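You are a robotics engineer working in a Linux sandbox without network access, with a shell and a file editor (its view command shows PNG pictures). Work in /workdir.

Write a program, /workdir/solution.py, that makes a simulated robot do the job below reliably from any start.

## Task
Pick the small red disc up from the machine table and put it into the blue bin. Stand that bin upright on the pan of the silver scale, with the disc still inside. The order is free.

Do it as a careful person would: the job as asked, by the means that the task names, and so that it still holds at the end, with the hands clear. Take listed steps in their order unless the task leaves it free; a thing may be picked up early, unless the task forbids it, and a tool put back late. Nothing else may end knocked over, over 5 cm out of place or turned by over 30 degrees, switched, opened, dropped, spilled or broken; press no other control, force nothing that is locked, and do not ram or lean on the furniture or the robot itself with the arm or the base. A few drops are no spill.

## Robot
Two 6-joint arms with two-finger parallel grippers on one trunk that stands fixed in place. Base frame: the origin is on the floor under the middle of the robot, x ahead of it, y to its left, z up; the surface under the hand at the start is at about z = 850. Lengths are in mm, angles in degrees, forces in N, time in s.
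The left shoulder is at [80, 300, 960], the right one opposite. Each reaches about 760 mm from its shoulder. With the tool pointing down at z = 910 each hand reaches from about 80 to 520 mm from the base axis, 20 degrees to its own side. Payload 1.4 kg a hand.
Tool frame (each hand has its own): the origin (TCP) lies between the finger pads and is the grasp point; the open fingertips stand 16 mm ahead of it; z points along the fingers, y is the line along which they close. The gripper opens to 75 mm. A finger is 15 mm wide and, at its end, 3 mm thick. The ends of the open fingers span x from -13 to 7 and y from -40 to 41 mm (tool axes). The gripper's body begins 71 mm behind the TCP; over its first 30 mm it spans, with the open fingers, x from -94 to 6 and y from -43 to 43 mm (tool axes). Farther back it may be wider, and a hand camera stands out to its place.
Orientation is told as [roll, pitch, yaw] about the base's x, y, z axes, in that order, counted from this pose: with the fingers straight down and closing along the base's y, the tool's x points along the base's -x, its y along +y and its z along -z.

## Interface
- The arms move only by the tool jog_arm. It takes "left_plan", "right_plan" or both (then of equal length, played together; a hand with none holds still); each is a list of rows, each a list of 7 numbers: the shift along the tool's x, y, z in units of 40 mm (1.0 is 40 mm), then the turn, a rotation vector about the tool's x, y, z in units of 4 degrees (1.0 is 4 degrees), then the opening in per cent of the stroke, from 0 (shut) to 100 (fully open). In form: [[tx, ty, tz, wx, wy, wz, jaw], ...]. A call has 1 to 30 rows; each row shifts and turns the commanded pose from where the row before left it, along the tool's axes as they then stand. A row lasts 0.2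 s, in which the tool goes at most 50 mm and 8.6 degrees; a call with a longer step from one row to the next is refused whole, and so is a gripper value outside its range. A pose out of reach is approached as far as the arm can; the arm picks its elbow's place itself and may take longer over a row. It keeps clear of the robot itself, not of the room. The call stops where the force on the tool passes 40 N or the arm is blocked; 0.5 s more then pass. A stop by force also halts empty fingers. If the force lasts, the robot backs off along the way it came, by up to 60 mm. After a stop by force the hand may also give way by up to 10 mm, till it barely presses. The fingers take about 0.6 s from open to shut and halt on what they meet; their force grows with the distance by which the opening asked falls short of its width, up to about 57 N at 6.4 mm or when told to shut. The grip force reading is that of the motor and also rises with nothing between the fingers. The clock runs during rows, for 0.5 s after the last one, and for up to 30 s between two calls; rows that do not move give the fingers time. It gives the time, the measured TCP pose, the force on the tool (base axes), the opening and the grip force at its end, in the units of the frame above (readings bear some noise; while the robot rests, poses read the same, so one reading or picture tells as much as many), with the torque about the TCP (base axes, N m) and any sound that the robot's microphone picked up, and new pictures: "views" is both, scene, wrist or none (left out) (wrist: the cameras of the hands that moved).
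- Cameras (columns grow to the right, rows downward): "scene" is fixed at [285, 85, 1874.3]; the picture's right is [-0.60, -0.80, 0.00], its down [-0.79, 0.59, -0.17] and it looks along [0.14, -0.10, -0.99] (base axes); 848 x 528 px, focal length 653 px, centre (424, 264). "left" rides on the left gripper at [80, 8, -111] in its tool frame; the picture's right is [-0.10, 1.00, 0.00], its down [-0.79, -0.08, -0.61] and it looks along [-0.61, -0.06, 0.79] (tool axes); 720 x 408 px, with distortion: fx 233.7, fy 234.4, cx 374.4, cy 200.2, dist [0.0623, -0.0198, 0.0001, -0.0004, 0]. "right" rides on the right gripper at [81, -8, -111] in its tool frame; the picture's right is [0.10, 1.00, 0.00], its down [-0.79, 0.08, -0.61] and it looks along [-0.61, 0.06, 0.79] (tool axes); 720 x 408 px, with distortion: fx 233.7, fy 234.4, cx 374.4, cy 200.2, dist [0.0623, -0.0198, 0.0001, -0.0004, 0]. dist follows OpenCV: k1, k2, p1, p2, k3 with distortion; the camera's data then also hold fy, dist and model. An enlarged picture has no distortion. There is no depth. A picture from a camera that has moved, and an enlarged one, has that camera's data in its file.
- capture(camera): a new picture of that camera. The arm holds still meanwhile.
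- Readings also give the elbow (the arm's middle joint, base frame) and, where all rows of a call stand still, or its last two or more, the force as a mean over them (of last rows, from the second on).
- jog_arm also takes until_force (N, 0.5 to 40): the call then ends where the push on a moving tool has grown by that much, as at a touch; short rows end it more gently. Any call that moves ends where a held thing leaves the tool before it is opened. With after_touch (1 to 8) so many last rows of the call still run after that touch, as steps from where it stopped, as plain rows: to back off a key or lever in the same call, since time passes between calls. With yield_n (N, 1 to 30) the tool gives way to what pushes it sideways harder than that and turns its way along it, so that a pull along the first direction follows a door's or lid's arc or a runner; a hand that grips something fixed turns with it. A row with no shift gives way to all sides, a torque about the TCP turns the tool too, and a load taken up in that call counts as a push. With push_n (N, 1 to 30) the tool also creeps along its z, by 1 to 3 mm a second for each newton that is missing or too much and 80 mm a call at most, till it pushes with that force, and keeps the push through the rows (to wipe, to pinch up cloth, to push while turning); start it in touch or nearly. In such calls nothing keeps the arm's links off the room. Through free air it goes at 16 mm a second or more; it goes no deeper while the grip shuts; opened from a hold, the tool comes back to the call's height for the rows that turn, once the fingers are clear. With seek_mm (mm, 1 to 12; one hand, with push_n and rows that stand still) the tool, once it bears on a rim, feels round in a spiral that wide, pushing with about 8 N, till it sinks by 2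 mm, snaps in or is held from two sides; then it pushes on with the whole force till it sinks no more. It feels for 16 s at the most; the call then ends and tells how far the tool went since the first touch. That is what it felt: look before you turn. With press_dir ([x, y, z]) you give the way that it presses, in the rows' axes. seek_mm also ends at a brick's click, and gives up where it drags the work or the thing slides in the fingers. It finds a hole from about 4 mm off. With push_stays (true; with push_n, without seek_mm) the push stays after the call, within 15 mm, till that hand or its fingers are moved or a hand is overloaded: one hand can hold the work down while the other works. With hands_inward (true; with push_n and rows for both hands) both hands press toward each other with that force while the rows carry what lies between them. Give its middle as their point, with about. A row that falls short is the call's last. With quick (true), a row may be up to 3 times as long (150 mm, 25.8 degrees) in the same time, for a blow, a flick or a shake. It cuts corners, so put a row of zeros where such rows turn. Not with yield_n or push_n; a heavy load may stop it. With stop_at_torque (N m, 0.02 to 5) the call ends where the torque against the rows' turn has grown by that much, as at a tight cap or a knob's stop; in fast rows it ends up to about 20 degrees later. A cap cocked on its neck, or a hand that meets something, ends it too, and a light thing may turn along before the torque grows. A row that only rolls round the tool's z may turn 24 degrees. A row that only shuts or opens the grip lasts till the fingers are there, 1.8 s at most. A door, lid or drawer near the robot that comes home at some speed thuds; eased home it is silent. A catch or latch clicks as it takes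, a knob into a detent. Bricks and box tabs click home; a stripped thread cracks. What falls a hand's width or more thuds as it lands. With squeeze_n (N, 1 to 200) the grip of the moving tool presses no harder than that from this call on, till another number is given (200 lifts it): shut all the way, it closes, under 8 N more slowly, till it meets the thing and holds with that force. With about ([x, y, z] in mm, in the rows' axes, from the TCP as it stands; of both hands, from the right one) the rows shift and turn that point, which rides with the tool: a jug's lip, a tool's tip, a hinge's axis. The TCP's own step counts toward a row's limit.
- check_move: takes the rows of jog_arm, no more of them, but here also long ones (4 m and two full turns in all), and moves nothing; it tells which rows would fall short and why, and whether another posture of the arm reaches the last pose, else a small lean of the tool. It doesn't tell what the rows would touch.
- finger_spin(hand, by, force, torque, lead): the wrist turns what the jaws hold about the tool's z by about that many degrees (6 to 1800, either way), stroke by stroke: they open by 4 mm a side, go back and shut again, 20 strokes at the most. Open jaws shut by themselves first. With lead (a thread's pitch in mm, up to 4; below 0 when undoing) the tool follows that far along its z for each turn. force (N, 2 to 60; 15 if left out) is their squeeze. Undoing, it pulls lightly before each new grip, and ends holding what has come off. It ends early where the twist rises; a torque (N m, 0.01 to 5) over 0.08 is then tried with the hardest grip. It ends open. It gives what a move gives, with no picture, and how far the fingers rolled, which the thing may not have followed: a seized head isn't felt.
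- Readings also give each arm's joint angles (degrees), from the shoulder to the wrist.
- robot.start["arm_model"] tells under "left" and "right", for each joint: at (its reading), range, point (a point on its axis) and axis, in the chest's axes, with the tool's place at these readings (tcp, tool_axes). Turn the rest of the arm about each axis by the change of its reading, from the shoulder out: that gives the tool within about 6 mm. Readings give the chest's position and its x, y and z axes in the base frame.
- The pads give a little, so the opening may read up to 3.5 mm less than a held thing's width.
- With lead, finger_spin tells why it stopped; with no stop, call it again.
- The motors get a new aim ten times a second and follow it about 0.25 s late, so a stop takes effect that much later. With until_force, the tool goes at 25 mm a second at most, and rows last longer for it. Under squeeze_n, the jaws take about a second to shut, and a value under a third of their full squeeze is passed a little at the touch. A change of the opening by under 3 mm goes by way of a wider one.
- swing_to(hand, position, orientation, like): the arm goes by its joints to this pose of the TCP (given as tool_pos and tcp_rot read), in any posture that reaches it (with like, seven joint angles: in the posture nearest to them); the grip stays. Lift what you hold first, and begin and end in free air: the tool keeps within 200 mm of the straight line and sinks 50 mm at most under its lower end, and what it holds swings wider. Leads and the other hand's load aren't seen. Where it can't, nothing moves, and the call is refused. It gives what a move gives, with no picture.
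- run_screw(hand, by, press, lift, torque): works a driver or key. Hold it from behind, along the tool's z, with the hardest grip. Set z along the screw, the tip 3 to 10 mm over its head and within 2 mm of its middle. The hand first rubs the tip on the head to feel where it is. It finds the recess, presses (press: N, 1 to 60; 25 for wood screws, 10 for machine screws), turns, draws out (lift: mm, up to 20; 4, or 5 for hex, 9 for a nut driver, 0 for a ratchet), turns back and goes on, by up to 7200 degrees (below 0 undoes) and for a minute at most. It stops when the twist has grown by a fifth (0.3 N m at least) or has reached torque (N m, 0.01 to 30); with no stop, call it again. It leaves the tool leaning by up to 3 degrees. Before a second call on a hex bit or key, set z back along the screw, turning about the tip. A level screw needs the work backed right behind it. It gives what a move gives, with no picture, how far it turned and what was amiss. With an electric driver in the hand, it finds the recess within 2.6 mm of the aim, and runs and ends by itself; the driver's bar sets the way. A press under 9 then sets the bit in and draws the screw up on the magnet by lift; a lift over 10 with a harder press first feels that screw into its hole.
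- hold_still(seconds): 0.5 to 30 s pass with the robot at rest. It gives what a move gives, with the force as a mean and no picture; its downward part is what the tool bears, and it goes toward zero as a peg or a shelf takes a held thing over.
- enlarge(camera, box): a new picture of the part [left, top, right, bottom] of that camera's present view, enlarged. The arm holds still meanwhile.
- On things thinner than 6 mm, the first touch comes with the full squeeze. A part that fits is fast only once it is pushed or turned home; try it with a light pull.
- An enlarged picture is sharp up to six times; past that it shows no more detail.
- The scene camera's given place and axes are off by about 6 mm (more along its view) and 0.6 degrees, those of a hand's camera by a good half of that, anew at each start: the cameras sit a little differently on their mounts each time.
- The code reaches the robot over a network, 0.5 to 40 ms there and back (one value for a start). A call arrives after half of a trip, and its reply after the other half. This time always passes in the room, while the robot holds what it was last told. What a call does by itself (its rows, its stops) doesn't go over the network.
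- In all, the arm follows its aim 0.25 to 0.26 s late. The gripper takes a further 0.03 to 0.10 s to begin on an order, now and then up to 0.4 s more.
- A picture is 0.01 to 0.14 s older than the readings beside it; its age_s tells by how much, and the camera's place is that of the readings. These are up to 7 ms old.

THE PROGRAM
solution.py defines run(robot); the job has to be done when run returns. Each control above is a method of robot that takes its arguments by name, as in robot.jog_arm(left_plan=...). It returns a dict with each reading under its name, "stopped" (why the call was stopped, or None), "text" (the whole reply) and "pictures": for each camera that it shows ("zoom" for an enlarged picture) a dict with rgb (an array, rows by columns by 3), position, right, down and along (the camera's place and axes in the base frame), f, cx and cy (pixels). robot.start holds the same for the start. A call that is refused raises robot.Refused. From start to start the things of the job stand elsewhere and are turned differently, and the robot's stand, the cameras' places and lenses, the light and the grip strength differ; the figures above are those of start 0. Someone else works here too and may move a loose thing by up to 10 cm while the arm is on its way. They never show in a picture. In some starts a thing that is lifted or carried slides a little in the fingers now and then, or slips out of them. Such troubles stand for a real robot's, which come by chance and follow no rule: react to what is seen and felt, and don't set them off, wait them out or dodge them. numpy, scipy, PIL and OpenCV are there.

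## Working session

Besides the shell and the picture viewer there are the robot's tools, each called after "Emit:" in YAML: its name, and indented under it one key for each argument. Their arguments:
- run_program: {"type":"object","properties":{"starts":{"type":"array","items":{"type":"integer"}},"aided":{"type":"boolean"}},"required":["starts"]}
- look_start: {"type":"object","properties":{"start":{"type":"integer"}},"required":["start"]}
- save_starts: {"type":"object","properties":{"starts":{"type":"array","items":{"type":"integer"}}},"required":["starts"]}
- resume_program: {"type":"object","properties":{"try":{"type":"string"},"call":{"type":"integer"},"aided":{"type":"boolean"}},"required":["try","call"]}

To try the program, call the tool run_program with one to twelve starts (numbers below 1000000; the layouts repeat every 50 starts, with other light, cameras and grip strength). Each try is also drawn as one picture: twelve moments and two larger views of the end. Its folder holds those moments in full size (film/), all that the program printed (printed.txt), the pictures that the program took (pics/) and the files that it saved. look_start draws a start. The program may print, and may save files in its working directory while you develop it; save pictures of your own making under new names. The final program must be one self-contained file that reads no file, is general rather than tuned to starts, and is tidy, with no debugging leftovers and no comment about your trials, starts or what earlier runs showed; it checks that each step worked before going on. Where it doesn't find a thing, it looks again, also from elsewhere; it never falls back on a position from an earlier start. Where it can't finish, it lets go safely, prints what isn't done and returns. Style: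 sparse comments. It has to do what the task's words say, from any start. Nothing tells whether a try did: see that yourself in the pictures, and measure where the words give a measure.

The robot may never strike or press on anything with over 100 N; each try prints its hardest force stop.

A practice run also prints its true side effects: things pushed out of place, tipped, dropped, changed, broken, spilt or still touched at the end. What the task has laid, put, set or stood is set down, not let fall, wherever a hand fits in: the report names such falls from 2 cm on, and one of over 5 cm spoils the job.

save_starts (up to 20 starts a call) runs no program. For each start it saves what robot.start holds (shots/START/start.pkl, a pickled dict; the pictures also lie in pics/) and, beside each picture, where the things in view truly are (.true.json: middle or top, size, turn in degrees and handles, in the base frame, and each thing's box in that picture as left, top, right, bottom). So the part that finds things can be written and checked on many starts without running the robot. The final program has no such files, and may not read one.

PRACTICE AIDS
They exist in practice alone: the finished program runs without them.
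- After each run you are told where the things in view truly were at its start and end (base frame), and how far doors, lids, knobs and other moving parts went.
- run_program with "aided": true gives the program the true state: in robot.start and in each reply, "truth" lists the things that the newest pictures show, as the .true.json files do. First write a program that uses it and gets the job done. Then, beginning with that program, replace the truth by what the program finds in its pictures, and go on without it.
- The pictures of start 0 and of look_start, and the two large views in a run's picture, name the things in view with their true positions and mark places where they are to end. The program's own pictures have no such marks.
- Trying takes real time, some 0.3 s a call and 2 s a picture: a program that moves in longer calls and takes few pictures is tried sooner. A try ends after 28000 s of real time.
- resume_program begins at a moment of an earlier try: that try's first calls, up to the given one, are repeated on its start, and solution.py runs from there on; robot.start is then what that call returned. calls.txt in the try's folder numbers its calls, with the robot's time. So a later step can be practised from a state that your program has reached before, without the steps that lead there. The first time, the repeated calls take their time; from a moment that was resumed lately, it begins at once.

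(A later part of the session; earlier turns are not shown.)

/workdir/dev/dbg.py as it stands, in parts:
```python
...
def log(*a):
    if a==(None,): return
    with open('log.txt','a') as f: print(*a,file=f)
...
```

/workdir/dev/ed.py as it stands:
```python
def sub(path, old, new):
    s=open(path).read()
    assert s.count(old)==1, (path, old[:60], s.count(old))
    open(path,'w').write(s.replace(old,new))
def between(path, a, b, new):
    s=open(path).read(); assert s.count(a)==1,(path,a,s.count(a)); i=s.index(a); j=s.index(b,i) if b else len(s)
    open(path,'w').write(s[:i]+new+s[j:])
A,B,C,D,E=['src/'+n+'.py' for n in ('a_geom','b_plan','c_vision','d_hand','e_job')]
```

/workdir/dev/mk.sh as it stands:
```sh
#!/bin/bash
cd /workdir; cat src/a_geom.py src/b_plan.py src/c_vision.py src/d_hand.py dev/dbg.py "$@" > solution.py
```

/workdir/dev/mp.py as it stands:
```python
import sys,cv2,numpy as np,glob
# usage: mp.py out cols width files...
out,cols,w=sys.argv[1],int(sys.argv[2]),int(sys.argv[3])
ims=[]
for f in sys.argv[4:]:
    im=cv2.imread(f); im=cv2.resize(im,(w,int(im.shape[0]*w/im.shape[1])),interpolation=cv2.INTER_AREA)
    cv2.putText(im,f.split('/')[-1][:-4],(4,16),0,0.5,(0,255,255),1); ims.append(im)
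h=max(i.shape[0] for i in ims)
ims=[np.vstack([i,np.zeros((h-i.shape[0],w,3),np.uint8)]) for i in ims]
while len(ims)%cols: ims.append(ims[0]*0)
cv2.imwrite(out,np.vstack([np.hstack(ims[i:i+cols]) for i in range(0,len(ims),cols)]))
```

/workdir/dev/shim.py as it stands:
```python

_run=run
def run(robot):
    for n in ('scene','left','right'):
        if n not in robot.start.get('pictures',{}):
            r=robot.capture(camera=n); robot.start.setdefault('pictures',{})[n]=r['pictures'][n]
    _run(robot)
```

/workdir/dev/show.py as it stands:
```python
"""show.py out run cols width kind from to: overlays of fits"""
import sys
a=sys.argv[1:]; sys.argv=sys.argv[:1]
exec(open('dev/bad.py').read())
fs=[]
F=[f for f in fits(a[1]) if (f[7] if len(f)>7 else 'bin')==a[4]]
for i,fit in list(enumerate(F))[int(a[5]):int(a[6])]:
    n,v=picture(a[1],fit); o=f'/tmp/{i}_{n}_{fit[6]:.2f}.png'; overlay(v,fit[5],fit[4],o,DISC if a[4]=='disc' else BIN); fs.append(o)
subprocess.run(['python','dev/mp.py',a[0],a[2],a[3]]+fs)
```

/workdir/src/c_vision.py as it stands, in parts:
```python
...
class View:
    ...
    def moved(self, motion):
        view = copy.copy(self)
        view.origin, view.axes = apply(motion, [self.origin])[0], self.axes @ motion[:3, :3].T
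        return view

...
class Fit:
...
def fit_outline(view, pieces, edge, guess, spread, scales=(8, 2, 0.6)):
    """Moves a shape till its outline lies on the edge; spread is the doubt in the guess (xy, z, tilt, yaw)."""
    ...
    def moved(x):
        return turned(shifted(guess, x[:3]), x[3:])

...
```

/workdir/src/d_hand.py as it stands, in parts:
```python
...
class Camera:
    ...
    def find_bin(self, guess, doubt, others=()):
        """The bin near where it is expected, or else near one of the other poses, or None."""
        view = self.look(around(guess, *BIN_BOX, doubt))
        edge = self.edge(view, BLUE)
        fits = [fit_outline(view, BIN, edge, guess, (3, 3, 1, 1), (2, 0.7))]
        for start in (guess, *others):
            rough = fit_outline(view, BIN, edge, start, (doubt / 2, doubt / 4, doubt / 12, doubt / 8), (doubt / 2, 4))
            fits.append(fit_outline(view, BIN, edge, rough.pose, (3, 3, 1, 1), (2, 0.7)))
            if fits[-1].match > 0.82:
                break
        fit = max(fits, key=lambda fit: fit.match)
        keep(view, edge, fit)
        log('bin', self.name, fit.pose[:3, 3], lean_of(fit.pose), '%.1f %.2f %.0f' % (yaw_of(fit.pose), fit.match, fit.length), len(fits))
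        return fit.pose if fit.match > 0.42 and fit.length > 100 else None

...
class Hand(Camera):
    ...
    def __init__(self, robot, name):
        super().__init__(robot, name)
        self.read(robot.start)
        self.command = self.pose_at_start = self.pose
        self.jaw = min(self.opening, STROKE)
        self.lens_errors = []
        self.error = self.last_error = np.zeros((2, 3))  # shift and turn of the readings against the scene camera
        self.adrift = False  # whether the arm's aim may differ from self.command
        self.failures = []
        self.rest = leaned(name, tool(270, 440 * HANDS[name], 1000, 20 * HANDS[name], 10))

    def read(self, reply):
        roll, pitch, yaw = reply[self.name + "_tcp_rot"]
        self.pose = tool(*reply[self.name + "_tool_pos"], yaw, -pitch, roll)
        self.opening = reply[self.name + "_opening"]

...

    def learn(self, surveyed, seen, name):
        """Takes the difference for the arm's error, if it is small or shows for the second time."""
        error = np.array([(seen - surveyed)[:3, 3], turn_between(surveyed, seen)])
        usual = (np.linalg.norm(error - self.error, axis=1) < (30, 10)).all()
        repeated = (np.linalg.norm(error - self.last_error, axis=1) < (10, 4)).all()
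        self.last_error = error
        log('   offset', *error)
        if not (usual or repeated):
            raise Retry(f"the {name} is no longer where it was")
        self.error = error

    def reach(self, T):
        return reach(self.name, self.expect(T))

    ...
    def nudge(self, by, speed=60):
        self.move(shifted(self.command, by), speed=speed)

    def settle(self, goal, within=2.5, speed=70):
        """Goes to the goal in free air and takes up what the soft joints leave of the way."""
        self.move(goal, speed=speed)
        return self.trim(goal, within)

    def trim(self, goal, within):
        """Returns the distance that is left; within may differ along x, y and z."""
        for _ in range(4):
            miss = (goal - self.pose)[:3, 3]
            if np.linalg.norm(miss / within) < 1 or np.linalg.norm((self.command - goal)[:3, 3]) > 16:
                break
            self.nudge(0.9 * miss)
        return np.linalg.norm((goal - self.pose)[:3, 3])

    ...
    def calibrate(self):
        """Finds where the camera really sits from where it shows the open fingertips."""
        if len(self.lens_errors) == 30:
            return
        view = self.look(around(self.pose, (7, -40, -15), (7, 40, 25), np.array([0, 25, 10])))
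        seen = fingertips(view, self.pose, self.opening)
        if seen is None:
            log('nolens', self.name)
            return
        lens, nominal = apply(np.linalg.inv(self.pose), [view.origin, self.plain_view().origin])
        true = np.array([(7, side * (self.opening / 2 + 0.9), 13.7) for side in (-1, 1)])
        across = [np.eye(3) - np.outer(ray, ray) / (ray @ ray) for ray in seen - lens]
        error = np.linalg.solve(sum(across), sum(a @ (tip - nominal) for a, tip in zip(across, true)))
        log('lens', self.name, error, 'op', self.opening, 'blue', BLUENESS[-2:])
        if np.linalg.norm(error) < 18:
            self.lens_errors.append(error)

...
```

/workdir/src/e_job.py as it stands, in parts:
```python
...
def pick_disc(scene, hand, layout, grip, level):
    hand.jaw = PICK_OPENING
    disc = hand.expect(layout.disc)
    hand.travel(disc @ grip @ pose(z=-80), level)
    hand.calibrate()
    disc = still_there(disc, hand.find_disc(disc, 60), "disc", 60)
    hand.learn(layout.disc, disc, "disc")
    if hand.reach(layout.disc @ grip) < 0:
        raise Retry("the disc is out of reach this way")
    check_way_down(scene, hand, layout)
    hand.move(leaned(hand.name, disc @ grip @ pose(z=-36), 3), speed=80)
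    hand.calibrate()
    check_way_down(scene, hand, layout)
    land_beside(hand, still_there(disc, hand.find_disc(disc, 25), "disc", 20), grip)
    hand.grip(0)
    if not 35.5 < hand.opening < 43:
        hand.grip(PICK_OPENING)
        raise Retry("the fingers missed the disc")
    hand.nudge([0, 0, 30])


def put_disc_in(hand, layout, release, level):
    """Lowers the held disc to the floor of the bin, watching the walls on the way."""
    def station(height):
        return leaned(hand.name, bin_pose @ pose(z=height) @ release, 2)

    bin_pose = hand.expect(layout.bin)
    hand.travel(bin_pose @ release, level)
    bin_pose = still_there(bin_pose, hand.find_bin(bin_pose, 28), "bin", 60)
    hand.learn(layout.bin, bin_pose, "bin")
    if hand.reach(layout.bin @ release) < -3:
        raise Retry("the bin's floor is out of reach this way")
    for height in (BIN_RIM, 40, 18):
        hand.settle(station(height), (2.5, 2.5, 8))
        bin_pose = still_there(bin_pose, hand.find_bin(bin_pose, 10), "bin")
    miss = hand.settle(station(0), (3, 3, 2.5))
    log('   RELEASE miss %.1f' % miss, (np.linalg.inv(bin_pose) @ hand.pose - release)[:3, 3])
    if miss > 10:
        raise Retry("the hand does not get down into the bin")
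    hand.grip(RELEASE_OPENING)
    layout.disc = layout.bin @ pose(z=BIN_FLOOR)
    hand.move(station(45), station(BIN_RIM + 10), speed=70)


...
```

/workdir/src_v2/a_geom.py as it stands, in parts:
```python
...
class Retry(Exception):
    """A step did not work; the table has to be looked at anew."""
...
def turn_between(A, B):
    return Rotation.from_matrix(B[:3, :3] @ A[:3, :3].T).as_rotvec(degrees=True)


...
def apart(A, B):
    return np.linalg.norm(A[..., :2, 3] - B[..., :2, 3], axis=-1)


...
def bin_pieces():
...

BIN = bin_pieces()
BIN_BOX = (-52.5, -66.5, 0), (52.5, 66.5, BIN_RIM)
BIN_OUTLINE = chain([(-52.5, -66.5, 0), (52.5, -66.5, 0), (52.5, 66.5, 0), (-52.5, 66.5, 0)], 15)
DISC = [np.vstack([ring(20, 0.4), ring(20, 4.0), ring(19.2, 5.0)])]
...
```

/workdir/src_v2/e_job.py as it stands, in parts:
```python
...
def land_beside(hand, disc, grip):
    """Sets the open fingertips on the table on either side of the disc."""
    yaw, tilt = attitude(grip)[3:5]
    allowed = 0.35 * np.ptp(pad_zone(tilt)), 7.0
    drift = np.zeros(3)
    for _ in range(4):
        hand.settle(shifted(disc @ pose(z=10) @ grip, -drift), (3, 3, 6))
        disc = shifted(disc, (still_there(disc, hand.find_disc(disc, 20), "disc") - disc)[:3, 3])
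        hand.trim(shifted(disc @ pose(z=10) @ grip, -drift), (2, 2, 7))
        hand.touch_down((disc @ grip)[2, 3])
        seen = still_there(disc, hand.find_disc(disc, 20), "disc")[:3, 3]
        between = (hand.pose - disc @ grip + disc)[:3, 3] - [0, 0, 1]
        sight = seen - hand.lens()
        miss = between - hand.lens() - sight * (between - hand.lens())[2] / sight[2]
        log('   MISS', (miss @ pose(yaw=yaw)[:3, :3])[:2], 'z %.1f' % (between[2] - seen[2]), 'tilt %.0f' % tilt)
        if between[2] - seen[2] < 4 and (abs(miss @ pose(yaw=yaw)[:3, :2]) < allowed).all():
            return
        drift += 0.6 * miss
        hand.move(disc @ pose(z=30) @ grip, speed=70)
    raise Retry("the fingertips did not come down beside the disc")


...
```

```bash
cd /workdir; cat > /tmp/e.py <<'EOF'
exec(open('dev/ed.py').read())
sub(D,"len(self.lens_errors) == 30","len(self.lens_errors) == 3")
sub(D,"""        self.error = self.last_error = np.zeros((2, 3))  # shift and turn of the readings against the scene camera
""","""        self.error = np.zeros((2, 3))  # shift and turn of the readings against the scene camera
        self.doubted = []
""")
between(D,"    def learn(self","    def reach(self",'''    def learn(self, surveyed, seen, name):
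        """Takes the difference for the arm's error if it is small, or shows again though the thing has not moved."""
        error = np.array([(seen - surveyed)[:3, 3], turn_between(surveyed, seen)])
        likely = [self.error] + [earlier for place, earlier in self.doubted if apart(place, surveyed) < 6]
        log('   offset', *error)
        if not (np.linalg.norm(error - likely, axis=-1) < (30, 10)).all(-1).any():
            self.doubted.append((surveyed, error))
            raise Retry(f"the {name} is no longer where it was")
        self.error = error

''')
sub(D,"rough = fit_outline(view, BIN, edge, start,","rough = fit_outline(view, BIN_HULL, edge, start,")
sub(A,"BIN = bin_pieces()\n","BIN = bin_pieces()\nBIN_HULL = [np.vstack(BIN)]\n")
s=open(E).read()
s=s.replace('"disc", 60)','"disc", 80)').replace('"bin", 60)','"bin", 80)')
open(E,'w').write(s)
EOF
python /tmp/e.py; grep -n "RETRY" -B32 -A6 runs/023_start63/log.txt | cut -c1-190 | head -60
```

```text
64-   STRAY [0.0 0.0] gap 64
65-disc left [525.6 123.6 848.4] [-0.5  0.3 -0.6] 0.99 101
66-   left t 80.4 3 cmd [522.7 127.5 875.9 -50.3  25.2  -0.6] err [-1.2  2.2  3.7 -0.3  0.1  0.1] m68 F [-1.2, 1.4, 0.1] op 67.8 0.0  
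67-   left t 81.3 2 cmd [523.8 125.4 872.5 -50.3  25.2  -0.6] err [-2.3  1.8  2.3 -0.2 -0.1 -0.1] m67 F [0.4, 0.3, -0.2] op 67.8 0.0  
68-lens left [-1.9  1.3 -0.8] op 67.8 blue [0.0, 0.0]
69-disc left [526.0 124.0 849.1] [-0.2  0.1 -0.6] 0.99 99
70-   left t 82.5 2 cmd [523.8 125.4 866.5 -50.3  25.2  -0.6] err [ 2.0 -0.3  7.4 -0.5  0.8  0.4] m69 F [1.2, 0.9, 2.2] op 67.8 0.1  
71-   left t 83.5 2 cmd [523.8 125.4 861.5 -50.3  25.2  -0.6] err [ 2.2 -0.3  8.9 -0.5  0.7  0.4] m71 F [-0.3, 1.1, 1.6] op 67.8 0.0  
72-   left t 84.4 2 cmd [523.8 125.4 856.5 -50.3  25.2  -0.6] err [ 0.8  0.4  9.5 -0.4  0.6  0.3] m73 F [-0.8, 0.6, 3.4] op 67.8 0.1  
73-   left t 85.4 2 cmd [523.8 125.4 851.5 -50.3  25.2  -0.6] err [ 0.8  0.2 14.4 -0.4  0.6  0.3] m74 F [1.9, -1.0, 5.6] op 67.9 0.1  
74-disc left [526.3 124.3 848.2] [-0.2  0.2 -0.6] 0.99 96
75-   MISS [ 1.6 -0.6] z -0.8 tilt 25
76-   left t 87.1 4 cmd [523.8 125.4 851.5 -50.3  25.2  -0.6] err [ 2.5 -1.3 14.3 -0.2  1.2  0.4] m74 F [-1.5, 0.5, 4.1] op 38.8 59.2  
77-   left t 88.4 4 cmd [523.8 125.4 881.5 -50.3  25.2  -0.6] err [-0.9 -0.1 -3.5  0.2 -0.2 -0.5] m64 F [-3.0, 1.3, -1.3] op 38.8 58.8  
78-   left t 91.1 10 cmd [585.1  22.5 983.0 -55.4  37.2  19.6] err [-1.5  1.8  4.1 -0.2 -0.2  0.0] m14 F [-13.0, 8.9, -4.9] op 38.8 59.5  
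79-bin left [584.1  26.7 852.6] [ 0.9 -0.1] -54.4 0.94 306 2
80-   offset [-2.6  0.9  2.6] [ 0.9 -0.1 -1.6]
81-   left t 93.0 3 cmd [586.2  25.4 958.9 -55.5  32.0  18.3] err [-0.5 -0.9  5.0  0.4  0.8 -0.3] m4 F [4.9, -3.7, 2.0] op 38.8 59.0  
82-bin left [583.9  27.1 852.9] [ 0.7 -0.2] -54.5 0.93 275 2
83-   left t 94.9 4 cmd [586.0  26.6 923.2 -54.9  29.5  16.6] err [ 1.0 -0.3  6.5 -0.0  0.4  0.4] m6 F [-11.8, 7.5, -3.0] op 38.8 58.9  
84-bin left [583.7  28.4 850.7] [ 1.2 -0.2] -54.1 0.89 321 2
85-   left t 96.6 3 cmd [585.9  27.7 899.0 -54.6  29.1  17.0] err [-1.2 -0.3 -9.0  0.2 -0.8 -0.6] m14 F [7.9, -5.0, 1.1] op 38.8 59.0  
86-   left t 97.6 2 cmd [587.0  28.0 907.1 -54.6  29.1  17.0] err [ 0.6 -1.8 -1.8 -0.0  0.1 -0.1] m11 F [-3.5, 1.9, -1.6] op 38.8 59.1  
87-   left t 98.5 2 cmd [585.4  29.3 901.5 -54.6  29.1  17.0] err [ -1.8  -0.4 -11.2   0.3  -1.1  -0.7] m14 F [8.6, -5.1, 1.0] op 38.8 59.3  
88-   left t 99.7 2 cmd [587.5  28.3 909.3 -54.6  29.1  17.0] err [-2.0  0.4 -8.2  0.2 -0.5 -0.5] m9 F [-10.1, 6.4, -4.1] op 38.8 58.6  
89-bin left [585.3  28.5 852.8] [ 1.3 -0.6] -53.3 0.89 403 2
90-   left t 101.4 3 cmd [587.3  28.2 883.1 -54.0  29.3  17.5] err [-1.0  0.9 -8.0 -0.2 -0.7 -0.4] m19 F [5.3, -4.1, 0.9] op 38.8 59.4  
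91-   left t 102.4 2 cmd [588.2  27.3 890.3 -54.0  29.3  17.5] err [-0.2 -0.5 -3.9 -0.5 -0.1 -0.1] m16 F [-10.4, 6.4, -2.3] op 38.8 58.6  
92-   left t 103.3 2 cmd [587.5  28.6 887.3 -54.0  29.3  17.5] err [ 1.0 -1.6 -1.4 -0.4 -0.0 -0.1] m18 F [5.5, -2.9, 1.5] op 38.8 59.0  
93-   left t 104.2 2 cmd [586.5  29.6 884.8 -54.0  29.3  17.5] err [-1.6 -0.4 -9.9 -0.2 -0.9 -0.5] m20 F [7.7, -5.8, -0.8] op 38.8 59.5  
94-   left t 105.3 2 cmd [588.6  28.7 892.1 -54.0  29.3  17.5] err [ 1.2 -1.4  1.1 -0.5  0.4  0.1] m16 F [3.5, -1.4, -0.4] op 38.8 58.9  
95-   RELEASE miss 10.5 [ 2.1  1.7 10.1]
96:RETRY with disc the hand does not get down into the bin
97-   left t 109.5 18 cmd [605.6 268.4 973.4  -3.3  31.0  -0.0] err [ 0.4  1.0  3.2 -0.7  0.3  0.4] m14 F [-6.6, 0.6, -2.9] op 38.8 59.3  
98-search scene [583.0  25.1 861.7] [-0.0  0.0] ['-53 0.98', '127 0.69', '-53 0.98', '127 0.69', '126 0.66', '-53 0.98'] 444
99-   upright 0.63
100-   left t 118.9 15 cmd [586.3  26.6 984.0 -57.2  36.4  21.2] err [ 1.2  0.0  3.9  0.6  0.5 -0.1] m14 F [-1.5, 1.4, -0.4] op 38.8 58.7  
101-bin left [583.7  27.0 852.6] [ 0.9 -0.1] -54.5 0.95 312 2
102-   offset [-3.0  1.2  2.6] [ 0.9 -0.1 -1.7]
```

```bash
cd /workdir; cat > /tmp/e.py <<'EOF'
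exec(open('dev/ed.py').read())
sub(D,"""        for _ in range(4):
            miss = (goal""","""        for gain in (0.9, 0.9, 0.7, 0.5, 0.5):
            miss = (goal""")
sub(D,"self.nudge(0.9 * miss)","self.nudge(gain * miss)")
sub(E,"hand.settle(station(0), (3, 3, 2.5))","hand.settle(station(0), (3, 3, 4))")
EOF
python /tmp/e.py; dev/mk.sh src/e_job.py dev/shim.py; python -c "import solution"
```

```text
(no output)
```

Emit:
run_program:
  starts: [66,55,68,69,70,71,72,73,74,75,76,77]
  aided: true

```text
start 66: the program ran to its end; ended at 167 s after 106 calls; force stops 0; side effects: none; picture: runs/024_start66/film.png
truly, at the start (base frame, mm): red disc middle [582.0, 124.0, 852.0], turned 71.0 degrees; blue bin middle [471.0, 7.0, 889.0], turned -179.0 degrees; parts scale pan top [608.0, -279.0, 868.0], turned -90.0 degrees; parts scale tare button middle [504.0, -334.0, 869.0], slid to -0.0 (shut 0.0, open 2.0); black disc middle [550.0, 201.0, 852.0], turned -90.0 degrees; parts scale middle [590.0, -279.0, 859.0], turned -90.0 degrees; first cupboard door middle [409.0, 231.0, 470.0], turned to 0.0 degrees (shut 0.0, open 110.0); second cupboard door middle [409.0, -141.0, 470.0], turned to 0.0 degrees (shut 0.0, open 110.0)
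truly, at the end (base frame, mm): red disc middle [625.0, -270.0, 873.0], turned 56.0 degrees; blue bin middle [612.0, -273.0, 907.0], turned 166.0 degrees; parts scale pan top [608.0, -279.0, 868.0], turned -90.0 degrees; parts scale tare button middle [504.0, -334.0, 869.0], slid to -0.0 (shut 0.0, open 2.0); parts scale middle [590.0, -279.0, 859.0], turned -90.0 degrees; black disc middle [550.0, 201.0, 852.0], turned -90.0 degrees
truly, parts that move: parts scale tare button slides from 0 (shut) to 2 (open) mm: -0 at the start, -0 to -0 on the way, -0 at the end; first cupboard door turns from 0 (shut) to 110 (open) degrees: 0 at the start, 0 to 0 on the way, 0 at the end; second cupboard door turns from 0 (shut) to 110 (open) degrees: 0 at the start, 0 to 0 on the way, 0 at the end; bin drawer slides from 0 (shut) to 170 (open) mm: 0 at the start, 0 to 0 on the way, 0 at the end
Looking again: the disc is no longer where it was.
Looking again: the bin is no longer where it was.
Done: the bin stands on the pan of the scale with the disc inside.

start 55: the program ran to its end; ended at 224 s after 132 calls; force stops 0; side effects: none; picture: runs/024_start55/film.png
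truly, at the start (base frame, mm): red disc middle [497.0, 216.0, 852.0], turned 97.0 degrees; blue bin middle [516.0, -15.0, 889.0], turned -163.0 degrees; parts scale pan top [812.0, -93.0, 868.0], turned -45.0 degrees; black disc middle [431.0, 205.0, 852.0], turned -45.0 degrees; parts scale tare button middle [777.0, -206.0, 869.0], slid to -0.0 (shut 0.0, open 2.0); parts scale middle [799.0, -106.0, 859.0], turned -45.0 degrees
truly, at the end (base frame, mm): red disc middle [804.0, -104.0, 873.0], turned 40.0 degrees; blue bin middle [806.0, -90.0, 907.0], turned -57.0 degrees; parts scale pan top [812.0, -93.0, 868.0], turned -45.0 degrees; black disc middle [431.0, 205.0, 852.0], turned -45.0 degrees
truly, parts that move: parts scale tare button slides from 0 (shut) to 2 (open) mm: -0 at the start, -0 to -0 on the way, -0 at the end; first cupboard door turns from 0 (shut) to 110 (open) degrees: 0 at the start, 0 to 0 on the way, 0 at the end; bin drawer slides from 0 (shut) to 170 (open) mm: 0 at the start, 0 to 0 on the way, 0 at the end
Looking again: the bin is no longer where it was.
Done: the bin stands on the pan of the scale with the disc inside.

start 68: the program ran to its end; ended at 113 s after 82 calls; force stops 0; side effects: none; picture: runs/024_start68/film.png
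truly, at the start (base frame, mm): red disc middle [519.0, 112.0, 852.0], turned -3.0 degrees; blue bin middle [530.0, -195.0, 889.0], turned 175.0 degrees; parts scale pan top [508.0, -380.0, 868.0], turned -90.0 degrees; parts scale tare button middle [404.0, -435.0, 869.0], slid to -0.0 (shut 0.0, open 2.0); parts scale middle [490.0, -380.0, 859.0], turned -90.0 degrees; black disc middle [450.0, 100.0, 852.0], turned -90.0 degrees; first cupboard door middle [309.0, 231.0, 470.0], turned to 0.0 degrees (shut 0.0, open 110.0); second cupboard door middle [309.0, -141.0, 470.0], turned to 0.0 degrees (shut 0.0, open 110.0)
truly, at the end (base frame, mm): red disc middle [520.0, -366.0, 873.0], turned -57.0 degrees; blue bin middle [509.0, -374.0, 907.0], turned 166.0 degrees; parts scale pan top [508.0, -380.0, 868.0], turned -90.0 degrees; parts scale tare button middle [404.0, -435.0, 869.0], slid to -0.0 (shut 0.0, open 2.0); parts scale middle [490.0, -380.0, 859.0], turned -90.0 degrees; black disc middle [450.0, 100.0, 852.0], turned -90.0 degrees
truly, parts that move: parts scale tare button slides from 0 (shut) to 2 (open) mm: -0 at the start, -0 to -0 on the way, -0 at the end; first cupboard door turns from 0 (shut) to 110 (open) degrees: 0 at the start, 0 to 0 on the way, 0 at the end; second cupboard door turns from 0 (shut) to 110 (open) degrees: 0 at the start, 0 to 0 on the way, 0 at the end; bin drawer slides from 0 (shut) to 170 (open) mm: 0 at the start, 0 to 0 on the way, 0 at the end; top machine drawer slides from 0 (shut) to 360 (open) mm: 0 at the start, 0 to 0 on the way, 0 at the end
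Done: the bin stands on the pan of the scale with the disc inside.

start 69: the program ran to its end; ended at 113 s after 86 calls; force stops 0; side effects: none; picture: runs/024_start69/film.png
truly, at the start (base frame, mm): red disc middle [642.0, 200.0, 852.0], turned -90.0 degrees; blue bin middle [523.0, 81.0, 889.0], turned 34.0 degrees; parts scale pan top [660.0, -160.0, 868.0], turned -90.0 degrees; parts scale tare button middle [556.0, -215.0, 869.0], slid to -0.0 (shut 0.0, open 2.0); black disc middle [602.0, 320.0, 852.0], turned -90.0 degrees; parts scale middle [642.0, -160.0, 859.0], turned -90.0 degrees; first cupboard door middle [309.0, 281.0, 470.0], turned to 0.0 degrees (shut 0.0, open 110.0)
truly, at the end (base frame, mm): red disc middle [672.0, -165.0, 873.0], turned -50.0 degrees; blue bin middle [661.0, -159.0, 907.0], turned 16.0 degrees; parts scale pan top [660.0, -160.0, 868.0], turned -90.0 degrees; black disc middle [602.0, 320.0, 852.0], turned -90.0 degrees; parts scale tare button middle [556.0, -215.0, 869.0], slid to -0.0 (shut 0.0, open 2.0); top machine drawer middle [429.0, -695.0, 692.0], slid to 0.0 (shut 0.0, open 360.0)
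truly, parts that move: parts scale tare button slides from 0 (shut) to 2 (open) mm: -0 at the start, -0 to -0 on the way, -0 at the end; first cupboard door turns from 0 (shut) to 110 (open) degrees: 0 at the start, 0 to 0 on the way, 0 at the end; bin drawer slides from 0 (shut) to 170 (open) mm: 0 at the start, 0 to 0 on the way, 0 at the end; top machine drawer slides from 0 (shut) to 360 (open) mm: 0 at the start, 0 to 0 on the way, 0 at the end
Done: the bin stands on the pan of the scale with the disc inside.

start 70: the program ran to its end; ended at 127 s after 90 calls; force stops 0; side effects: none; picture: runs/024_start70/film.png
truly, at the start (base frame, mm): red disc middle [518.0, 97.0, 852.0], turned -68.0 degrees; blue bin middle [414.0, -110.0, 889.0], turned -148.0 degrees; parts scale pan top [508.0, -313.0, 868.0], turned -90.0 degrees; black disc middle [450.0, 167.0, 852.0], turned -90.0 degrees; parts scale middle [490.0, -313.0, 859.0], turned -90.0 degrees; first cupboard door middle [309.0, 231.0, 470.0], turned to 0.0 degrees (shut 0.0, open 110.0); second cupboard door middle [309.0, -141.0, 470.0], turned to 0.0 degrees (shut 0.0, open 110.0)
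truly, at the end (base frame, mm): red disc middle [509.0, -306.0, 873.0], turned -53.0 degrees; blue bin middle [503.0, -314.0, 907.0], turned -179.0 degrees; parts scale pan top [508.0, -313.0, 868.0], turned -90.0 degrees; parts scale tare button middle [404.0, -368.0, 869.0], slid to -0.0 (shut 0.0, open 2.0); parts scale middle [490.0, -313.0, 859.0], turned -90.0 degrees; black disc middle [450.0, 167.0, 852.0], turned -90.0 degrees
truly, parts that move: first cupboard door turns from 0 (shut) to 110 (open) degrees: 0 at the start, 0 to 0 on the way, 0 at the end; second cupboard door turns from 0 (shut) to 110 (open) degrees: 0 at the start, 0 to 0 on the way, 0 at the end; parts scale tare button slides from 0 (shut) to 2 (open) mm: -0 at the start, -0 to -0 on the way, -0 at the end; bin drawer slides from 0 (shut) to 170 (open) mm: 0 at the start, 0 to 0 on the way, 0 at the end
Looking again: the disc is no longer where it was.
Done: the bin stands on the pan of the scale with the disc inside.

start 71: the program ran to its end; ended at 118 s after 86 calls; force stops 0; side effects: none; picture: runs/024_start71/film.png
truly, at the start (base frame, mm): red disc middle [445.0, 204.0, 852.0], turned 28.0 degrees; blue bin middle [517.0, 19.0, 889.0], turned -144.0 degrees; parts scale pan top [488.0, -210.0, 868.0], turned -90.0 degrees; black disc middle [430.0, 270.0, 852.0], turned -90.0 degrees; parts scale tare button middle [384.0, -265.0, 869.0], slid to -0.0 (shut 0.0, open 2.0); parts scale middle [470.0, -210.0, 859.0], turned -90.0 degrees; first cupboard door middle [409.0, 231.0, 470.0], turned to 0.0 degrees (shut 0.0, open 110.0)
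truly, at the end (base frame, mm): red disc middle [496.0, -215.0, 873.0], turned 63.0 degrees; blue bin middle [487.0, -212.0, 907.0], turned 180.0 degrees; parts scale pan top [488.0, -210.0, 868.0], turned -90.0 degrees; parts scale tare button middle [384.0, -265.0, 869.0], slid to -0.0 (shut 0.0, open 2.0); black disc middle [430.0, 270.0, 852.0], turned -90.0 degrees; parts scale middle [470.0, -210.0, 859.0], turned -90.0 degrees
truly, parts that move: parts scale tare button slides from 0 (shut) to 2 (open) mm: -0 at the start, -0 to -0 on the way, -0 at the end; first cupboard door turns from 0 (shut) to 110 (open) degrees: 0 at the start, 0 to 0 on the way, 0 at the end; second cupboard door turns from 0 (shut) to 110 (open) degrees: 0 at the start, 0 to 0 on the way, 0 at the end; bin drawer slides from 0 (shut) to 170 (open) mm: 0 at the start, 0 to 0 on the way, 0 at the end
Done: the bin stands on the pan of the scale with the disc inside.

start 72: the program ran to its end; ended at 152 s after 113 calls; force stops 0; side effects: none; picture: runs/024_start72/film.png
truly, at the start (base frame, mm): red disc middle [563.0, 288.0, 852.0], turned 130.0 degrees; blue bin middle [588.0, 40.0, 889.0], turned -74.0 degrees; parts scale pan top [558.0, -166.0, 868.0], turned -90.0 degrees; parts scale tare button middle [454.0, -221.0, 869.0], slid to -0.0 (shut 0.0, open 2.0); black disc middle [500.0, 314.0, 852.0], turned -90.0 degrees; parts scale middle [540.0, -166.0, 859.0], turned -90.0 degrees; second cupboard door middle [359.0, -191.0, 470.0], turned to 0.0 degrees (shut 0.0, open 110.0); first cupboard door middle [359.0, 181.0, 470.0], turned to 0.0 degrees (shut 0.0, open 110.0)
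truly, at the end (base frame, mm): red disc middle [570.0, -170.0, 873.0], turned 68.0 degrees; blue bin middle [567.0, -164.0, 907.0], turned -90.0 degrees; parts scale pan top [558.0, -166.0, 868.0], turned -90.0 degrees; black disc middle [500.0, 314.0, 852.0], turned -90.0 degrees; parts scale tare button middle [454.0, -221.0, 869.0], slid to -0.0 (shut 0.0, open 2.0); parts scale middle [540.0, -166.0, 859.0], turned -90.0 degrees
truly, parts that move: parts scale tare button slides from 0 (shut) to 2 (open) mm: -0 at the start, -0 to -0 on the way, -0 at the end; second cupboard door turns from 0 (shut) to 110 (open) degrees: 0 at the start, 0 to 0 on the way, 0 at the end; first cupboard door turns from 0 (shut) to 110 (open) degrees: 0 at the start, 0 to 0 on the way, 0 at the end; bin drawer slides from 0 (shut) to 170 (open) mm: 0 at the start, 0 to 0 on the way, 0 at the end
Looking again: the disc is no longer where it was.
Looking again: the bin is no longer where it was.
Done: the bin stands on the pan of the scale with the disc inside.

start 73: the program ran to its end; ended at 113 s after 80 calls; force stops 0; side effects: none; picture: runs/024_start73/film.png
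truly, at the start (base frame, mm): red disc middle [495.0, 241.0, 852.0], turned 97.0 degrees; blue bin middle [521.0, 68.0, 889.0], turned 169.0 degrees; parts scale pan top [614.0, -110.0, 868.0], turned -90.0 degrees; black disc middle [556.0, 370.0, 852.0], turned -90.0 degrees; parts scale tare button middle [510.0, -165.0, 869.0], slid to -0.0 (shut 0.0, open 2.0); parts scale middle [596.0, -110.0, 859.0], turned -90.0 degrees; top machine drawer middle [429.0, -645.0, 692.0], slid to 0.0 (shut 0.0, open 360.0); first cupboard door middle [309.0, 331.0, 470.0], turned to 0.0 degrees (shut 0.0, open 110.0)
truly, at the end (base frame, mm): red disc middle [631.0, -100.0, 873.0], turned 89.0 degrees; blue bin middle [618.0, -107.0, 907.0], turned 166.0 degrees; parts scale pan top [614.0, -110.0, 868.0], turned -90.0 degrees; black disc middle [556.0, 370.0, 852.0], turned -90.0 degrees; parts scale tare button middle [510.0, -165.0, 869.0], slid to -0.0 (shut 0.0, open 2.0); top machine drawer middle [429.0, -645.0, 692.0], slid to 0.0 (shut 0.0, open 360.0)
truly, parts that move: parts scale tare button slides from 0 (shut) to 2 (open) mm: -0 at the start, -0 to -0 on the way, -0 at the end; top machine drawer slides from 0 (shut) to 360 (open) mm: 0 at the start, 0 to 0 on the way, 0 at the end; first cupboard door turns from 0 (shut) to 110 (open) degrees: 0 at the start, 0 to 0 on the way, 0 at the end; bin drawer slides from 0 (shut) to 170 (open) mm: 0 at the start, 0 to 0 on the way, 0 at the end
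Done: the bin stands on the pan of the scale with the disc inside.

start 74: the program ran to its end; ended at 150 s after 105 calls; force stops 0; side effects: none; picture: runs/024_start74/film.png
truly, at the start (base frame, mm): red disc middle [453.0, 177.0, 852.0], turned -100.0 degrees; blue bin middle [587.0, 51.0, 889.0], turned 126.0 degrees; parts scale pan top [558.0, -154.0, 868.0], turned -90.0 degrees; black disc middle [500.0, 326.0, 852.0], turned -90.0 degrees; parts scale tare button middle [454.0, -209.0, 869.0], slid to -0.0 (shut 0.0, open 2.0); parts scale middle [540.0, -154.0, 859.0], turned -90.0 degrees; top machine drawer middle [479.0, -495.0, 692.0], slid to 0.0 (shut 0.0, open 360.0); lower machine drawer middle [479.0, -495.0, 526.0], slid to 0.0 (shut 0.0, open 360.0)
truly, at the end (base frame, mm): red disc middle [572.0, -164.0, 873.0], turned -139.0 degrees; blue bin middle [562.0, -150.0, 907.0], turned 91.0 degrees; parts scale pan top [558.0, -154.0, 868.0], turned -90.0 degrees; black disc middle [500.0, 326.0, 852.0], turned -90.0 degrees; parts scale tare button middle [454.0, -209.0, 869.0], slid to -0.0 (shut 0.0, open 2.0); top machine drawer middle [479.0, -495.0, 692.0], slid to 0.0 (shut 0.0, open 360.0); parts scale middle [540.0, -154.0, 859.0], turned -90.0 degrees
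truly, parts that move: parts scale tare button slides from 0 (shut) to 2 (open) mm: -0 at the start, -0 to -0 on the way, -0 at the end; top machine drawer slides from 0 (shut) to 360 (open) mm: 0 at the start, 0 to 0 on the way, 0 at the end; lower machine drawer slides from 0 (shut) to 360 (open) mm: 0 at the start, 0 to 0 on the way, 0 at the end; bin drawer slides from 0 (shut) to 170 (open) mm: 0 at the start, 0 to 0 on the way, 0 at the end; second cupboard door turns from 0 (shut) to 110 (open) degrees: 0 at the start, 0 to 0 on the way, 0 at the end; suction pen button slides from 0 (shut) to 3 (open) mm: -0 at the start, -0 to -0 on the way, -0 at the end
Looking again: the bin is no longer where it was.
Done: the bin stands on the pan of the scale with the disc inside.

start 75: the program ran to its end; ended at 111 s after 81 calls; force stops 0; side effects: none; picture: runs/024_start75/film.png
truly, at the start (base frame, mm): red disc middle [538.0, 125.0, 852.0], turned 159.0 degrees; blue bin middle [533.0, -70.0, 889.0], turned -68.0 degrees; parts scale pan top [661.0, -260.0, 868.0], turned -90.0 degrees; parts scale tare button middle [557.0, -315.0, 869.0], slid to -0.0 (shut 0.0, open 2.0); black disc middle [603.0, 220.0, 852.0], turned -90.0 degrees; parts scale middle [643.0, -260.0, 859.0], turned -90.0 degrees
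truly, at the end (base frame, mm): red disc middle [672.0, -265.0, 873.0], turned 97.0 degrees; blue bin middle [665.0, -258.0, 907.0], turned -90.0 degrees; parts scale pan top [661.0, -260.0, 868.0], turned -90.0 degrees; parts scale tare button middle [557.0, -315.0, 869.0], slid to -0.0 (shut 0.0, open 2.0); black disc middle [603.0, 220.0, 852.0], turned -90.0 degrees; parts scale middle [643.0, -260.0, 859.0], turned -90.0 degrees
truly, parts that move: parts scale tare button slides from 0 (shut) to 2 (open) mm: -0 at the start, -0 to -0 on the way, -0 at the end; bin drawer slides from 0 (shut) to 170 (open) mm: 0 at the start, 0 to 0 on the way, 0 at the end
Done: the bin stands on the pan of the scale with the disc inside.

start 76: the program ran to its end; ended at 176 s after 125 calls; force stops 0; side effects: none; picture: runs/024_start76/film.png
truly, at the start (base frame, mm): red disc middle [591.0, 117.0, 852.0], turned 13.0 degrees; blue bin middle [545.0, 20.0, 889.0], turned 90.0 degrees; parts scale pan top [658.0, -194.0, 868.0], turned -90.0 degrees; parts scale tare button middle [554.0, -249.0, 869.0], slid to -0.0 (shut 0.0, open 2.0); black disc middle [600.0, 286.0, 852.0], turned -90.0 degrees; parts scale middle [640.0, -194.0, 859.0], turned -90.0 degrees; second cupboard door middle [459.0, -191.0, 470.0], turned to 0.0 degrees (shut 0.0, open 110.0); first cupboard door middle [459.0, 181.0, 470.0], turned to 0.0 degrees (shut 0.0, open 110.0)
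truly, at the end (base frame, mm): red disc middle [656.0, -194.0, 873.0], turned -20.0 degrees; blue bin middle [664.0, -195.0, 907.0], turned 105.0 degrees; parts scale pan top [658.0, -194.0, 868.0], turned -90.0 degrees; parts scale tare button middle [554.0, -249.0, 869.0], slid to -0.0 (shut 0.0, open 2.0); black disc middle [600.0, 286.0, 852.0], turned -90.0 degrees
truly, parts that move: parts scale tare button slides from 0 (shut) to 2 (open) mm: -0 at the start, -0 to -0 on the way, -0 at the end; second cupboard door turns from 0 (shut) to 110 (open) degrees: 0 at the start, 0 to 0 on the way, 0 at the end; first cupboard door turns from 0 (shut) to 110 (open) degrees: 0 at the start, 0 to 0 on the way, 0 at the end; bin drawer slides from 0 (shut) to 170 (open) mm: 0 at the start, 0 to 0 on the way, 0 at the end
Done: the bin stands on the pan of the scale with the disc inside.

start 77: the program ran to its end; ended at 135 s after 95 calls; force stops 0; side effects: none; picture: runs/024_start77/film.png
truly, at the start (base frame, mm): red disc middle [437.0, 163.0, 852.0], turned -165.0 degrees; blue bin middle [437.0, 51.0, 889.0], turned 92.0 degrees; parts scale pan top [466.0, -210.0, 868.0], turned -90.0 degrees; black disc middle [408.0, 270.0, 852.0], turned -90.0 degrees; parts scale tare button middle [362.0, -265.0, 869.0], slid to -0.0 (shut 0.0, open 2.0); parts scale middle [448.0, -210.0, 859.0], turned -90.0 degrees; first cupboard door middle [309.0, 231.0, 470.0], turned to 0.0 degrees (shut 0.0, open 110.0); second cupboard door middle [309.0, -141.0, 470.0], turned to 0.0 degrees (shut 0.0, open 110.0)
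truly, at the end (base frame, mm): red disc middle [474.0, -227.0, 873.0], turned 77.0 degrees; blue bin middle [465.0, -211.0, 907.0], turned 91.0 degrees; parts scale pan top [466.0, -210.0, 868.0], turned -90.0 degrees; parts scale tare button middle [362.0, -265.0, 869.0], slid to -0.0 (shut 0.0, open 2.0); black disc middle [408.0, 270.0, 852.0], turned -90.0 degrees; parts scale middle [448.0, -210.0, 859.0], turned -90.0 degrees
truly, parts that move: parts scale tare button slides from 0 (shut) to 2 (open) mm: -0 at the start, -0 to -0 on the way, -0 at the end; first cupboard door turns from 0 (shut) to 110 (open) degrees: 0 at the start, 0 to 0 on the way, 0 at the end; second cupboard door turns from 0 (shut) to 110 (open) degrees: 0 at the start, 0 to 0 on the way, 0 at the end; bin drawer slides from 0 (shut) to 170 (open) mm: 0 at the start, 0 to 0 on the way, 0 at the end
Looking again: the disc is no longer where it was.
Done: the bin stands on the pan of the scale with the disc inside.
```

```bash
cd /workdir; python dev/brief.py 024
```

```text
024_start55 | bin left 11.7 R:the bin moved(bin 93 disc 0) bin left 13.8 o16/2 disc left 1.1 o12/1 m(4 -2 z1) o15/3 bin right 10.5 o8/1 | off 6 bin>=0.55 disc>=0.98 search>=0.93 F17 lens5
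024_start66 | disc left 1.7 o34/4 R:the disc moved(bin 0 disc 0) disc left 1.8 o33/4 m(4 -2 z0) m(-2 0 z-0) o37/4 bin right 0.9 o39/5 R:the bin moved(bin 0 disc 0) bin right 0.9 o49/7 | off 7 bin>=0.68 disc>=0.95 search>=0.94 F14 lens6
024_start68 | disc right 3.1 o30/4 m(0 0 z-0) o21/3 bin right 0.3 o19/3 | off 9 bin>=0.39 disc>=0.99 search>=0.86 F10 lens3
024_start69 | disc left 2.2 o16/5 m(-1 1 z-0) o5/6 bin right 2.1 o13/3 H7/4 | off 4 bin>=0.62 disc>=0.97 search>=0.69 F16 lens4
024_start70 | disc left 1.8 o25/5 R:the disc moved(bin 0 disc 90) disc right 2.8 o12/3 m(2 -1 z-1) o14/4 bin right 0.2 o5/5 | off 3 bin>=0.62 disc>=0.98 search>=0.96 F14 lens5
024_start71 | disc left 1.4 o13/3 m(-1 -1 z-0) o8/3 bin right 1.2 o15/2 | off 3 bin>=0.70 disc>=0.99 search>=0.95 F9 lens5
024_start72 | disc left 3.7 o13/6 R:the disc moved(bin 0 disc 99) disc left 4.2 o9/4 m(1 -2 z1) o14/4 R:with disc the bin moved o13/3 OOR OOR SWING bin right 0.7 o8/3 | off 9 bin>=0.56 disc>=0.97 search>=0.99 F15 lens5
024_start73 | disc left 0.4 o8/2 m(1 1 z-0) o7/3 bin right 1.0 o9/3 | off 5 bin>=0.70 disc>=0.97 search>=0.96 F13 lens5
024_start74 | bin left 2.6 R:the bin moved(bin 98 disc 0) disc left 3.2 o8/3 m(7 3 z1) m(-3 0 z0) o10/3 bin right 0.9 o14/5 | off 6 bin>=0.06 disc>=0.98 search>=0.91 F17 lens5
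024_start75 | disc left 4.5 o14/1 m(-1 -1 z-0) o13/2 bin right 0.5 o2/2 | off 4 bin>=0.65 disc>=0.98 search>=0.97 F15 lens4
024_start76 | bin right 9.0 o12/5 disc left 4.7 o21/4 m(3 2 z-0) o27/4 bin right 1.2 o15/5 | off 9 bin>=0.53 disc>=0.98 search>=0.96 F16 lens5
024_start77 | disc left 1.8 o5/3 R:the disc moved(bin 0 disc 95) disc left 1.9 o5/1 m(-3 3 z-1) o10/4 bin right 0.0 o7/4 | off 2 bin>=0.68 disc>=0.97 search>=0.94 F14 lens6
```

```bash
cd /workdir; grep -n "out of reach" -B14 -A12 runs/024_start72/log.txt | cut -c1-330 | head -60; grep "^bin" runs/024_start68/log.txt
```

```text
44-   left t 45.9 4 cmd [509.7 206.9 883.3 -19.6  11.9  -1.3] err [-3.1 -2.7 -7.0  0.0 -0.8 -0.8] m51 F [-0.5, -0.3, -1.9] op 39.0 51.0  
45-   left t 50.7 21 cmd [584.9  38.7 983.3 -75.5  35.2  19.4] err [-0.4  4.1  5.8  0.5  0.0  0.4] m14 F [-11.1, 6.0, -4.9] op 39.0 50.6  
46-bin left [580.7  45.3 843.6] [0.3 3.5] -74.4 0.83 267 2
47-   offset [-6.6 10.2 -6.4] [ 0.2  3.5 -0.7]
48-   left t 52.6 4 cmd [589.6  44.3 949.6 -73.7  30.8  14.7] err [-1.3 -0.5 -4.1  0.4 -0.4 -0.4] m2 F [5.9, -3.9, 2.6] op 39.0 51.4  
49-bin left [576.1  50.2 828.4] [-1.3  5.5] -76.3 0.56 150 2
50-RETRY with disc the bin is no longer where it was
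51-   left t 58.8 25 cmd [497.0 307.6 973.3   1.0  15.0  -0.0] err [ 0.6 -0.5 -4.3 -0.5 -0.6  0.3] m36 F [8.2, 0.3, 2.2] op 39.0 51.3  
52-search scene [582.6  33.3 867.6] [-0.3 -0.5] ['-74 0.99', '106 0.69', '-74 0.99', '106 0.69', '106 0.69', '-74 0.99'] 490
53-   upright 0.56
54-   left t 67.4 21 cmd [584.9  44.7 983.5 -76.1  34.1  19.2] err [ 0.1  4.3  2.9  0.6 -0.4  0.1] m13 F [-12.5, 6.7, -5.3] op 39.0 51.4  
55-bin left [581.7  45.0 844.4] [0.1 3.4] -74.4 0.76 265 2
56-   offset [-5.6  9.9 -5.6] [ 0.1  3.4 -0.7]
57-   left t 69.4 4 cmd [590.3  44.3 950.3 -73.8  30.9  14.8] err [-2.8  3.0 -5.1  1.2 -1.2 -1.1] m2 F [-4.7, 1.7, -1.7] op 39.0 51.1  
58:   left t 70.4 2 cmd [592.8  41.6 955.0 -73.8  30.9  14.8] err [ 2.2  2.2 11.0 -0.5  1.2  2.0] m-3 F [-0.6, -0.2, 1.5] op 39.0 51.3  [('left hand out of reach, approached as far as the arm can', "row 2 (row 2: the arm can't take that pose from this posture; short by 4.0 mm and 0.0 degrees)")]
59-   left t 71.5 3 cmd [588.6  42.0 940.9 -74.3  32.1  16.8] err [ 1.2  2.7 -0.5  0.4 -0.7 -1.0] m15 F [-6.0, 3.2, -3.2] op 39.0 51.3  
60-   left t 72.4 2 cmd [589.0  41.7 947.8 -74.3  32.1  16.8] err [-1.3  3.3 -0.0  0.7 -1.1 -1.5] m12 F [-4.4, 2.7, -1.9] op 39.0 51.0  
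61-   left t 73.3 2 cmd [590.3  41.3 949.1 -74.3  32.1  16.8] err [-1.4  3.1  1.9  0.6 -1.0 -1.4] m10 F [-4.8, 2.4, -1.2] op 39.0 50.7  
62-bin left [584.9  44.5 846.1] [-0.2  3.3] -74.6 0.74 217 2
63-   left t 75.2 4 cmd [591.3  44.3 916.2 -72.7  29.3  12.3] err [-3.2  2.1  6.0 -0.0 -0.5 -0.8] m3 F [-4.9, 1.9, 1.4] op 39.0 50.8  
64-   left t 76.1 2 cmd [594.1  42.4 910.8 -72.7  29.3  12.3] err [-4.1  3.1 -1.6  0.2 -1.0 -1.3] m1 F [-0.7, -0.1, -1.1] op 39.0 50.8  
65:   left t 76.8 2 cmd [595.2  41.3 917.1 -72.7  29.3  12.3] err [-2.0  2.7  3.4 -0.4  0.2  0.1] m-2 F [-3.3, 1.1, 1.3] op 39.0 51.1  [('left hand out of reach, approached as far as the arm can', "row 1 (row 1: the arm can't take that pose from this posture; short by 4.0 mm and 0.0 degrees)")]
66-bin left [584.6  48.6 852.9] [-0.7  1.4] -73.6 0.80 351 2
67-   left t 78.6 3 cmd [588.1  48.8 901.2 -72.7  30.3  14.2] err [ -8.8   3.7 -18.3   0.9  -1.6  -2.6] m21 F [-0.7, -0.2, -1.6] op 39.0 51.2  
68-   left t 79.7 3 cmd [596.0  45.4 917.6 -72.7  30.3  14.2] err [-5.0  1.7 -0.4  0.1 -0.2 -0.9] m7 F [-3.7, 1.3, 0.5] op 39.0 51.4  
69-bin left [586.9  48.2 845.8] [0.2 2.8] -73.5 0.87 370 2
70-   left t 81.7 5 cmd [590.6  47.7 876.0 -72.0  29.0  13.0] err [-5.3  2.4 -1.7  0.3 -0.6 -1.3] m19 F [0.9, -0.2, 2.9] op 39.0 51.3  
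71-   left t 82.6 2 cmd [595.5  45.4 877.5 -72.0  29.0  13.0] err [-7.9  3.2 -4.9  0.4 -0.8 -1.5] m13 F [-11.6, 5.7, -1.4] op 39.0 51.1  
72-   left t 83.6 2 cmd [598.2  44.6 880.6 -72.0  29.0  13.0] err [-7.0  2.7 -4.9  0.3 -0.7 -1.4] m10 F [-6.1, 2.4, -1.7] op 39.0 50.7  
73-   RELEASE miss 0.7 [ 0.5  0.4 -0.3]
74-   left t 85.1 4 cmd [598.2  44.6 880.6 -72.0  29.0  13.0] err [-6.8  3.0 -4.8  0.4 -0.8 -1.5] m10 F [-1.5, 0.8, 0.4] op 47.7 0.1  
75-   left t 87.0 7 cmd [594.9  47.4 961.9 -74.2  32.4  17.3] err [ -4.3   3.1 -16.9   1.2  -1.9  -2.8] m5 F [0.9, -0.6, -0.7] op 47.7 0.1  
76-   left t 93.2 28 cmd [ 270.0  440.0 1000.0   20.0   10.0    0.0] err [-3.7  1.5  3.2 -0.0 -1.8  1.6] m33 F [-1.5, -1.4, -3.7] op 47.7 0.1  
77-   SWING [ 0.7  0.5  0.2  0.1 -0.5  0.3]
bin right [ 534.7 -187.7  858.0] [ 2.0 -2.3] 174.0 0.88 395 2
bin right [ 535.0 -188.8  857.4] [ 1.7 -2.3] 174.1 0.85 329 2
bin right [ 533.0 -189.0  856.7] [ 1.7 -2.5] 174.1 0.89 477 2
bin right [ 531.6 -188.2  856.2] [ 1.6 -2.5] 174.1 0.88 487 2
bin right [ 533.2 -189.2  857.3] [ 1.7 -2.2] 174.0 0.94 534 2
bin right [ 532.3 -190.2  856.9] [ 1.7 -2.2] 174.0 0.92 526 2
bin right [ 530.6 -190.5  855.7] [ 1.7 -2.3] 174.0 0.87 521 2
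bin right [ 530.5 -190.7  900.6] [1.9 0.3] 174.1 0.85 480 2
bin right [ 489.2 -188.4  895.4] [ 1.5 -0.5] 174.4 0.86 483 2
bin right [ 483.6 -251.9  893.7] [ 1.4 -0.1] 171.0 0.86 480 2
bin right [ 484.2 -313.3  893.3] [ 1.5 -1.2] 167.8 0.86 483 2
bin right [ 476.4 -373.1  899.1] [ 1.6 -1.3] 164.9 0.87 487 2
bin right [ 504.0 -376.4  899.0] [ 1.5 -1.8] 165.1 0.87 485 2
bin scene [ 494.2 -391.0  878.2] [-3.8  5.3] 164.6 0.39 189 2
```

```bash
cd /workdir; grep "^lens" runs/024_start72/log.txt; python dev/show.py /tmp/o.png 024_start72 3 620 bin 0 6
```

```text
lens left [-3.5 -1.5 -2.9] op 68.0 blue [0.0, 0.0]
lens left [-3.7 -1.7 -2.9] op 68.0 blue [0.0, 0.0]
lens left [-3.6 -1.5 -3.2] op 68.0 blue [0.0, 0.0]
lens right [-2.2  1.4  3.7] op 56.0 blue [0.0, 0.9]
lens right [-2.3  1.4  4.1] op 56.0 blue [0.02, 0.96]
```

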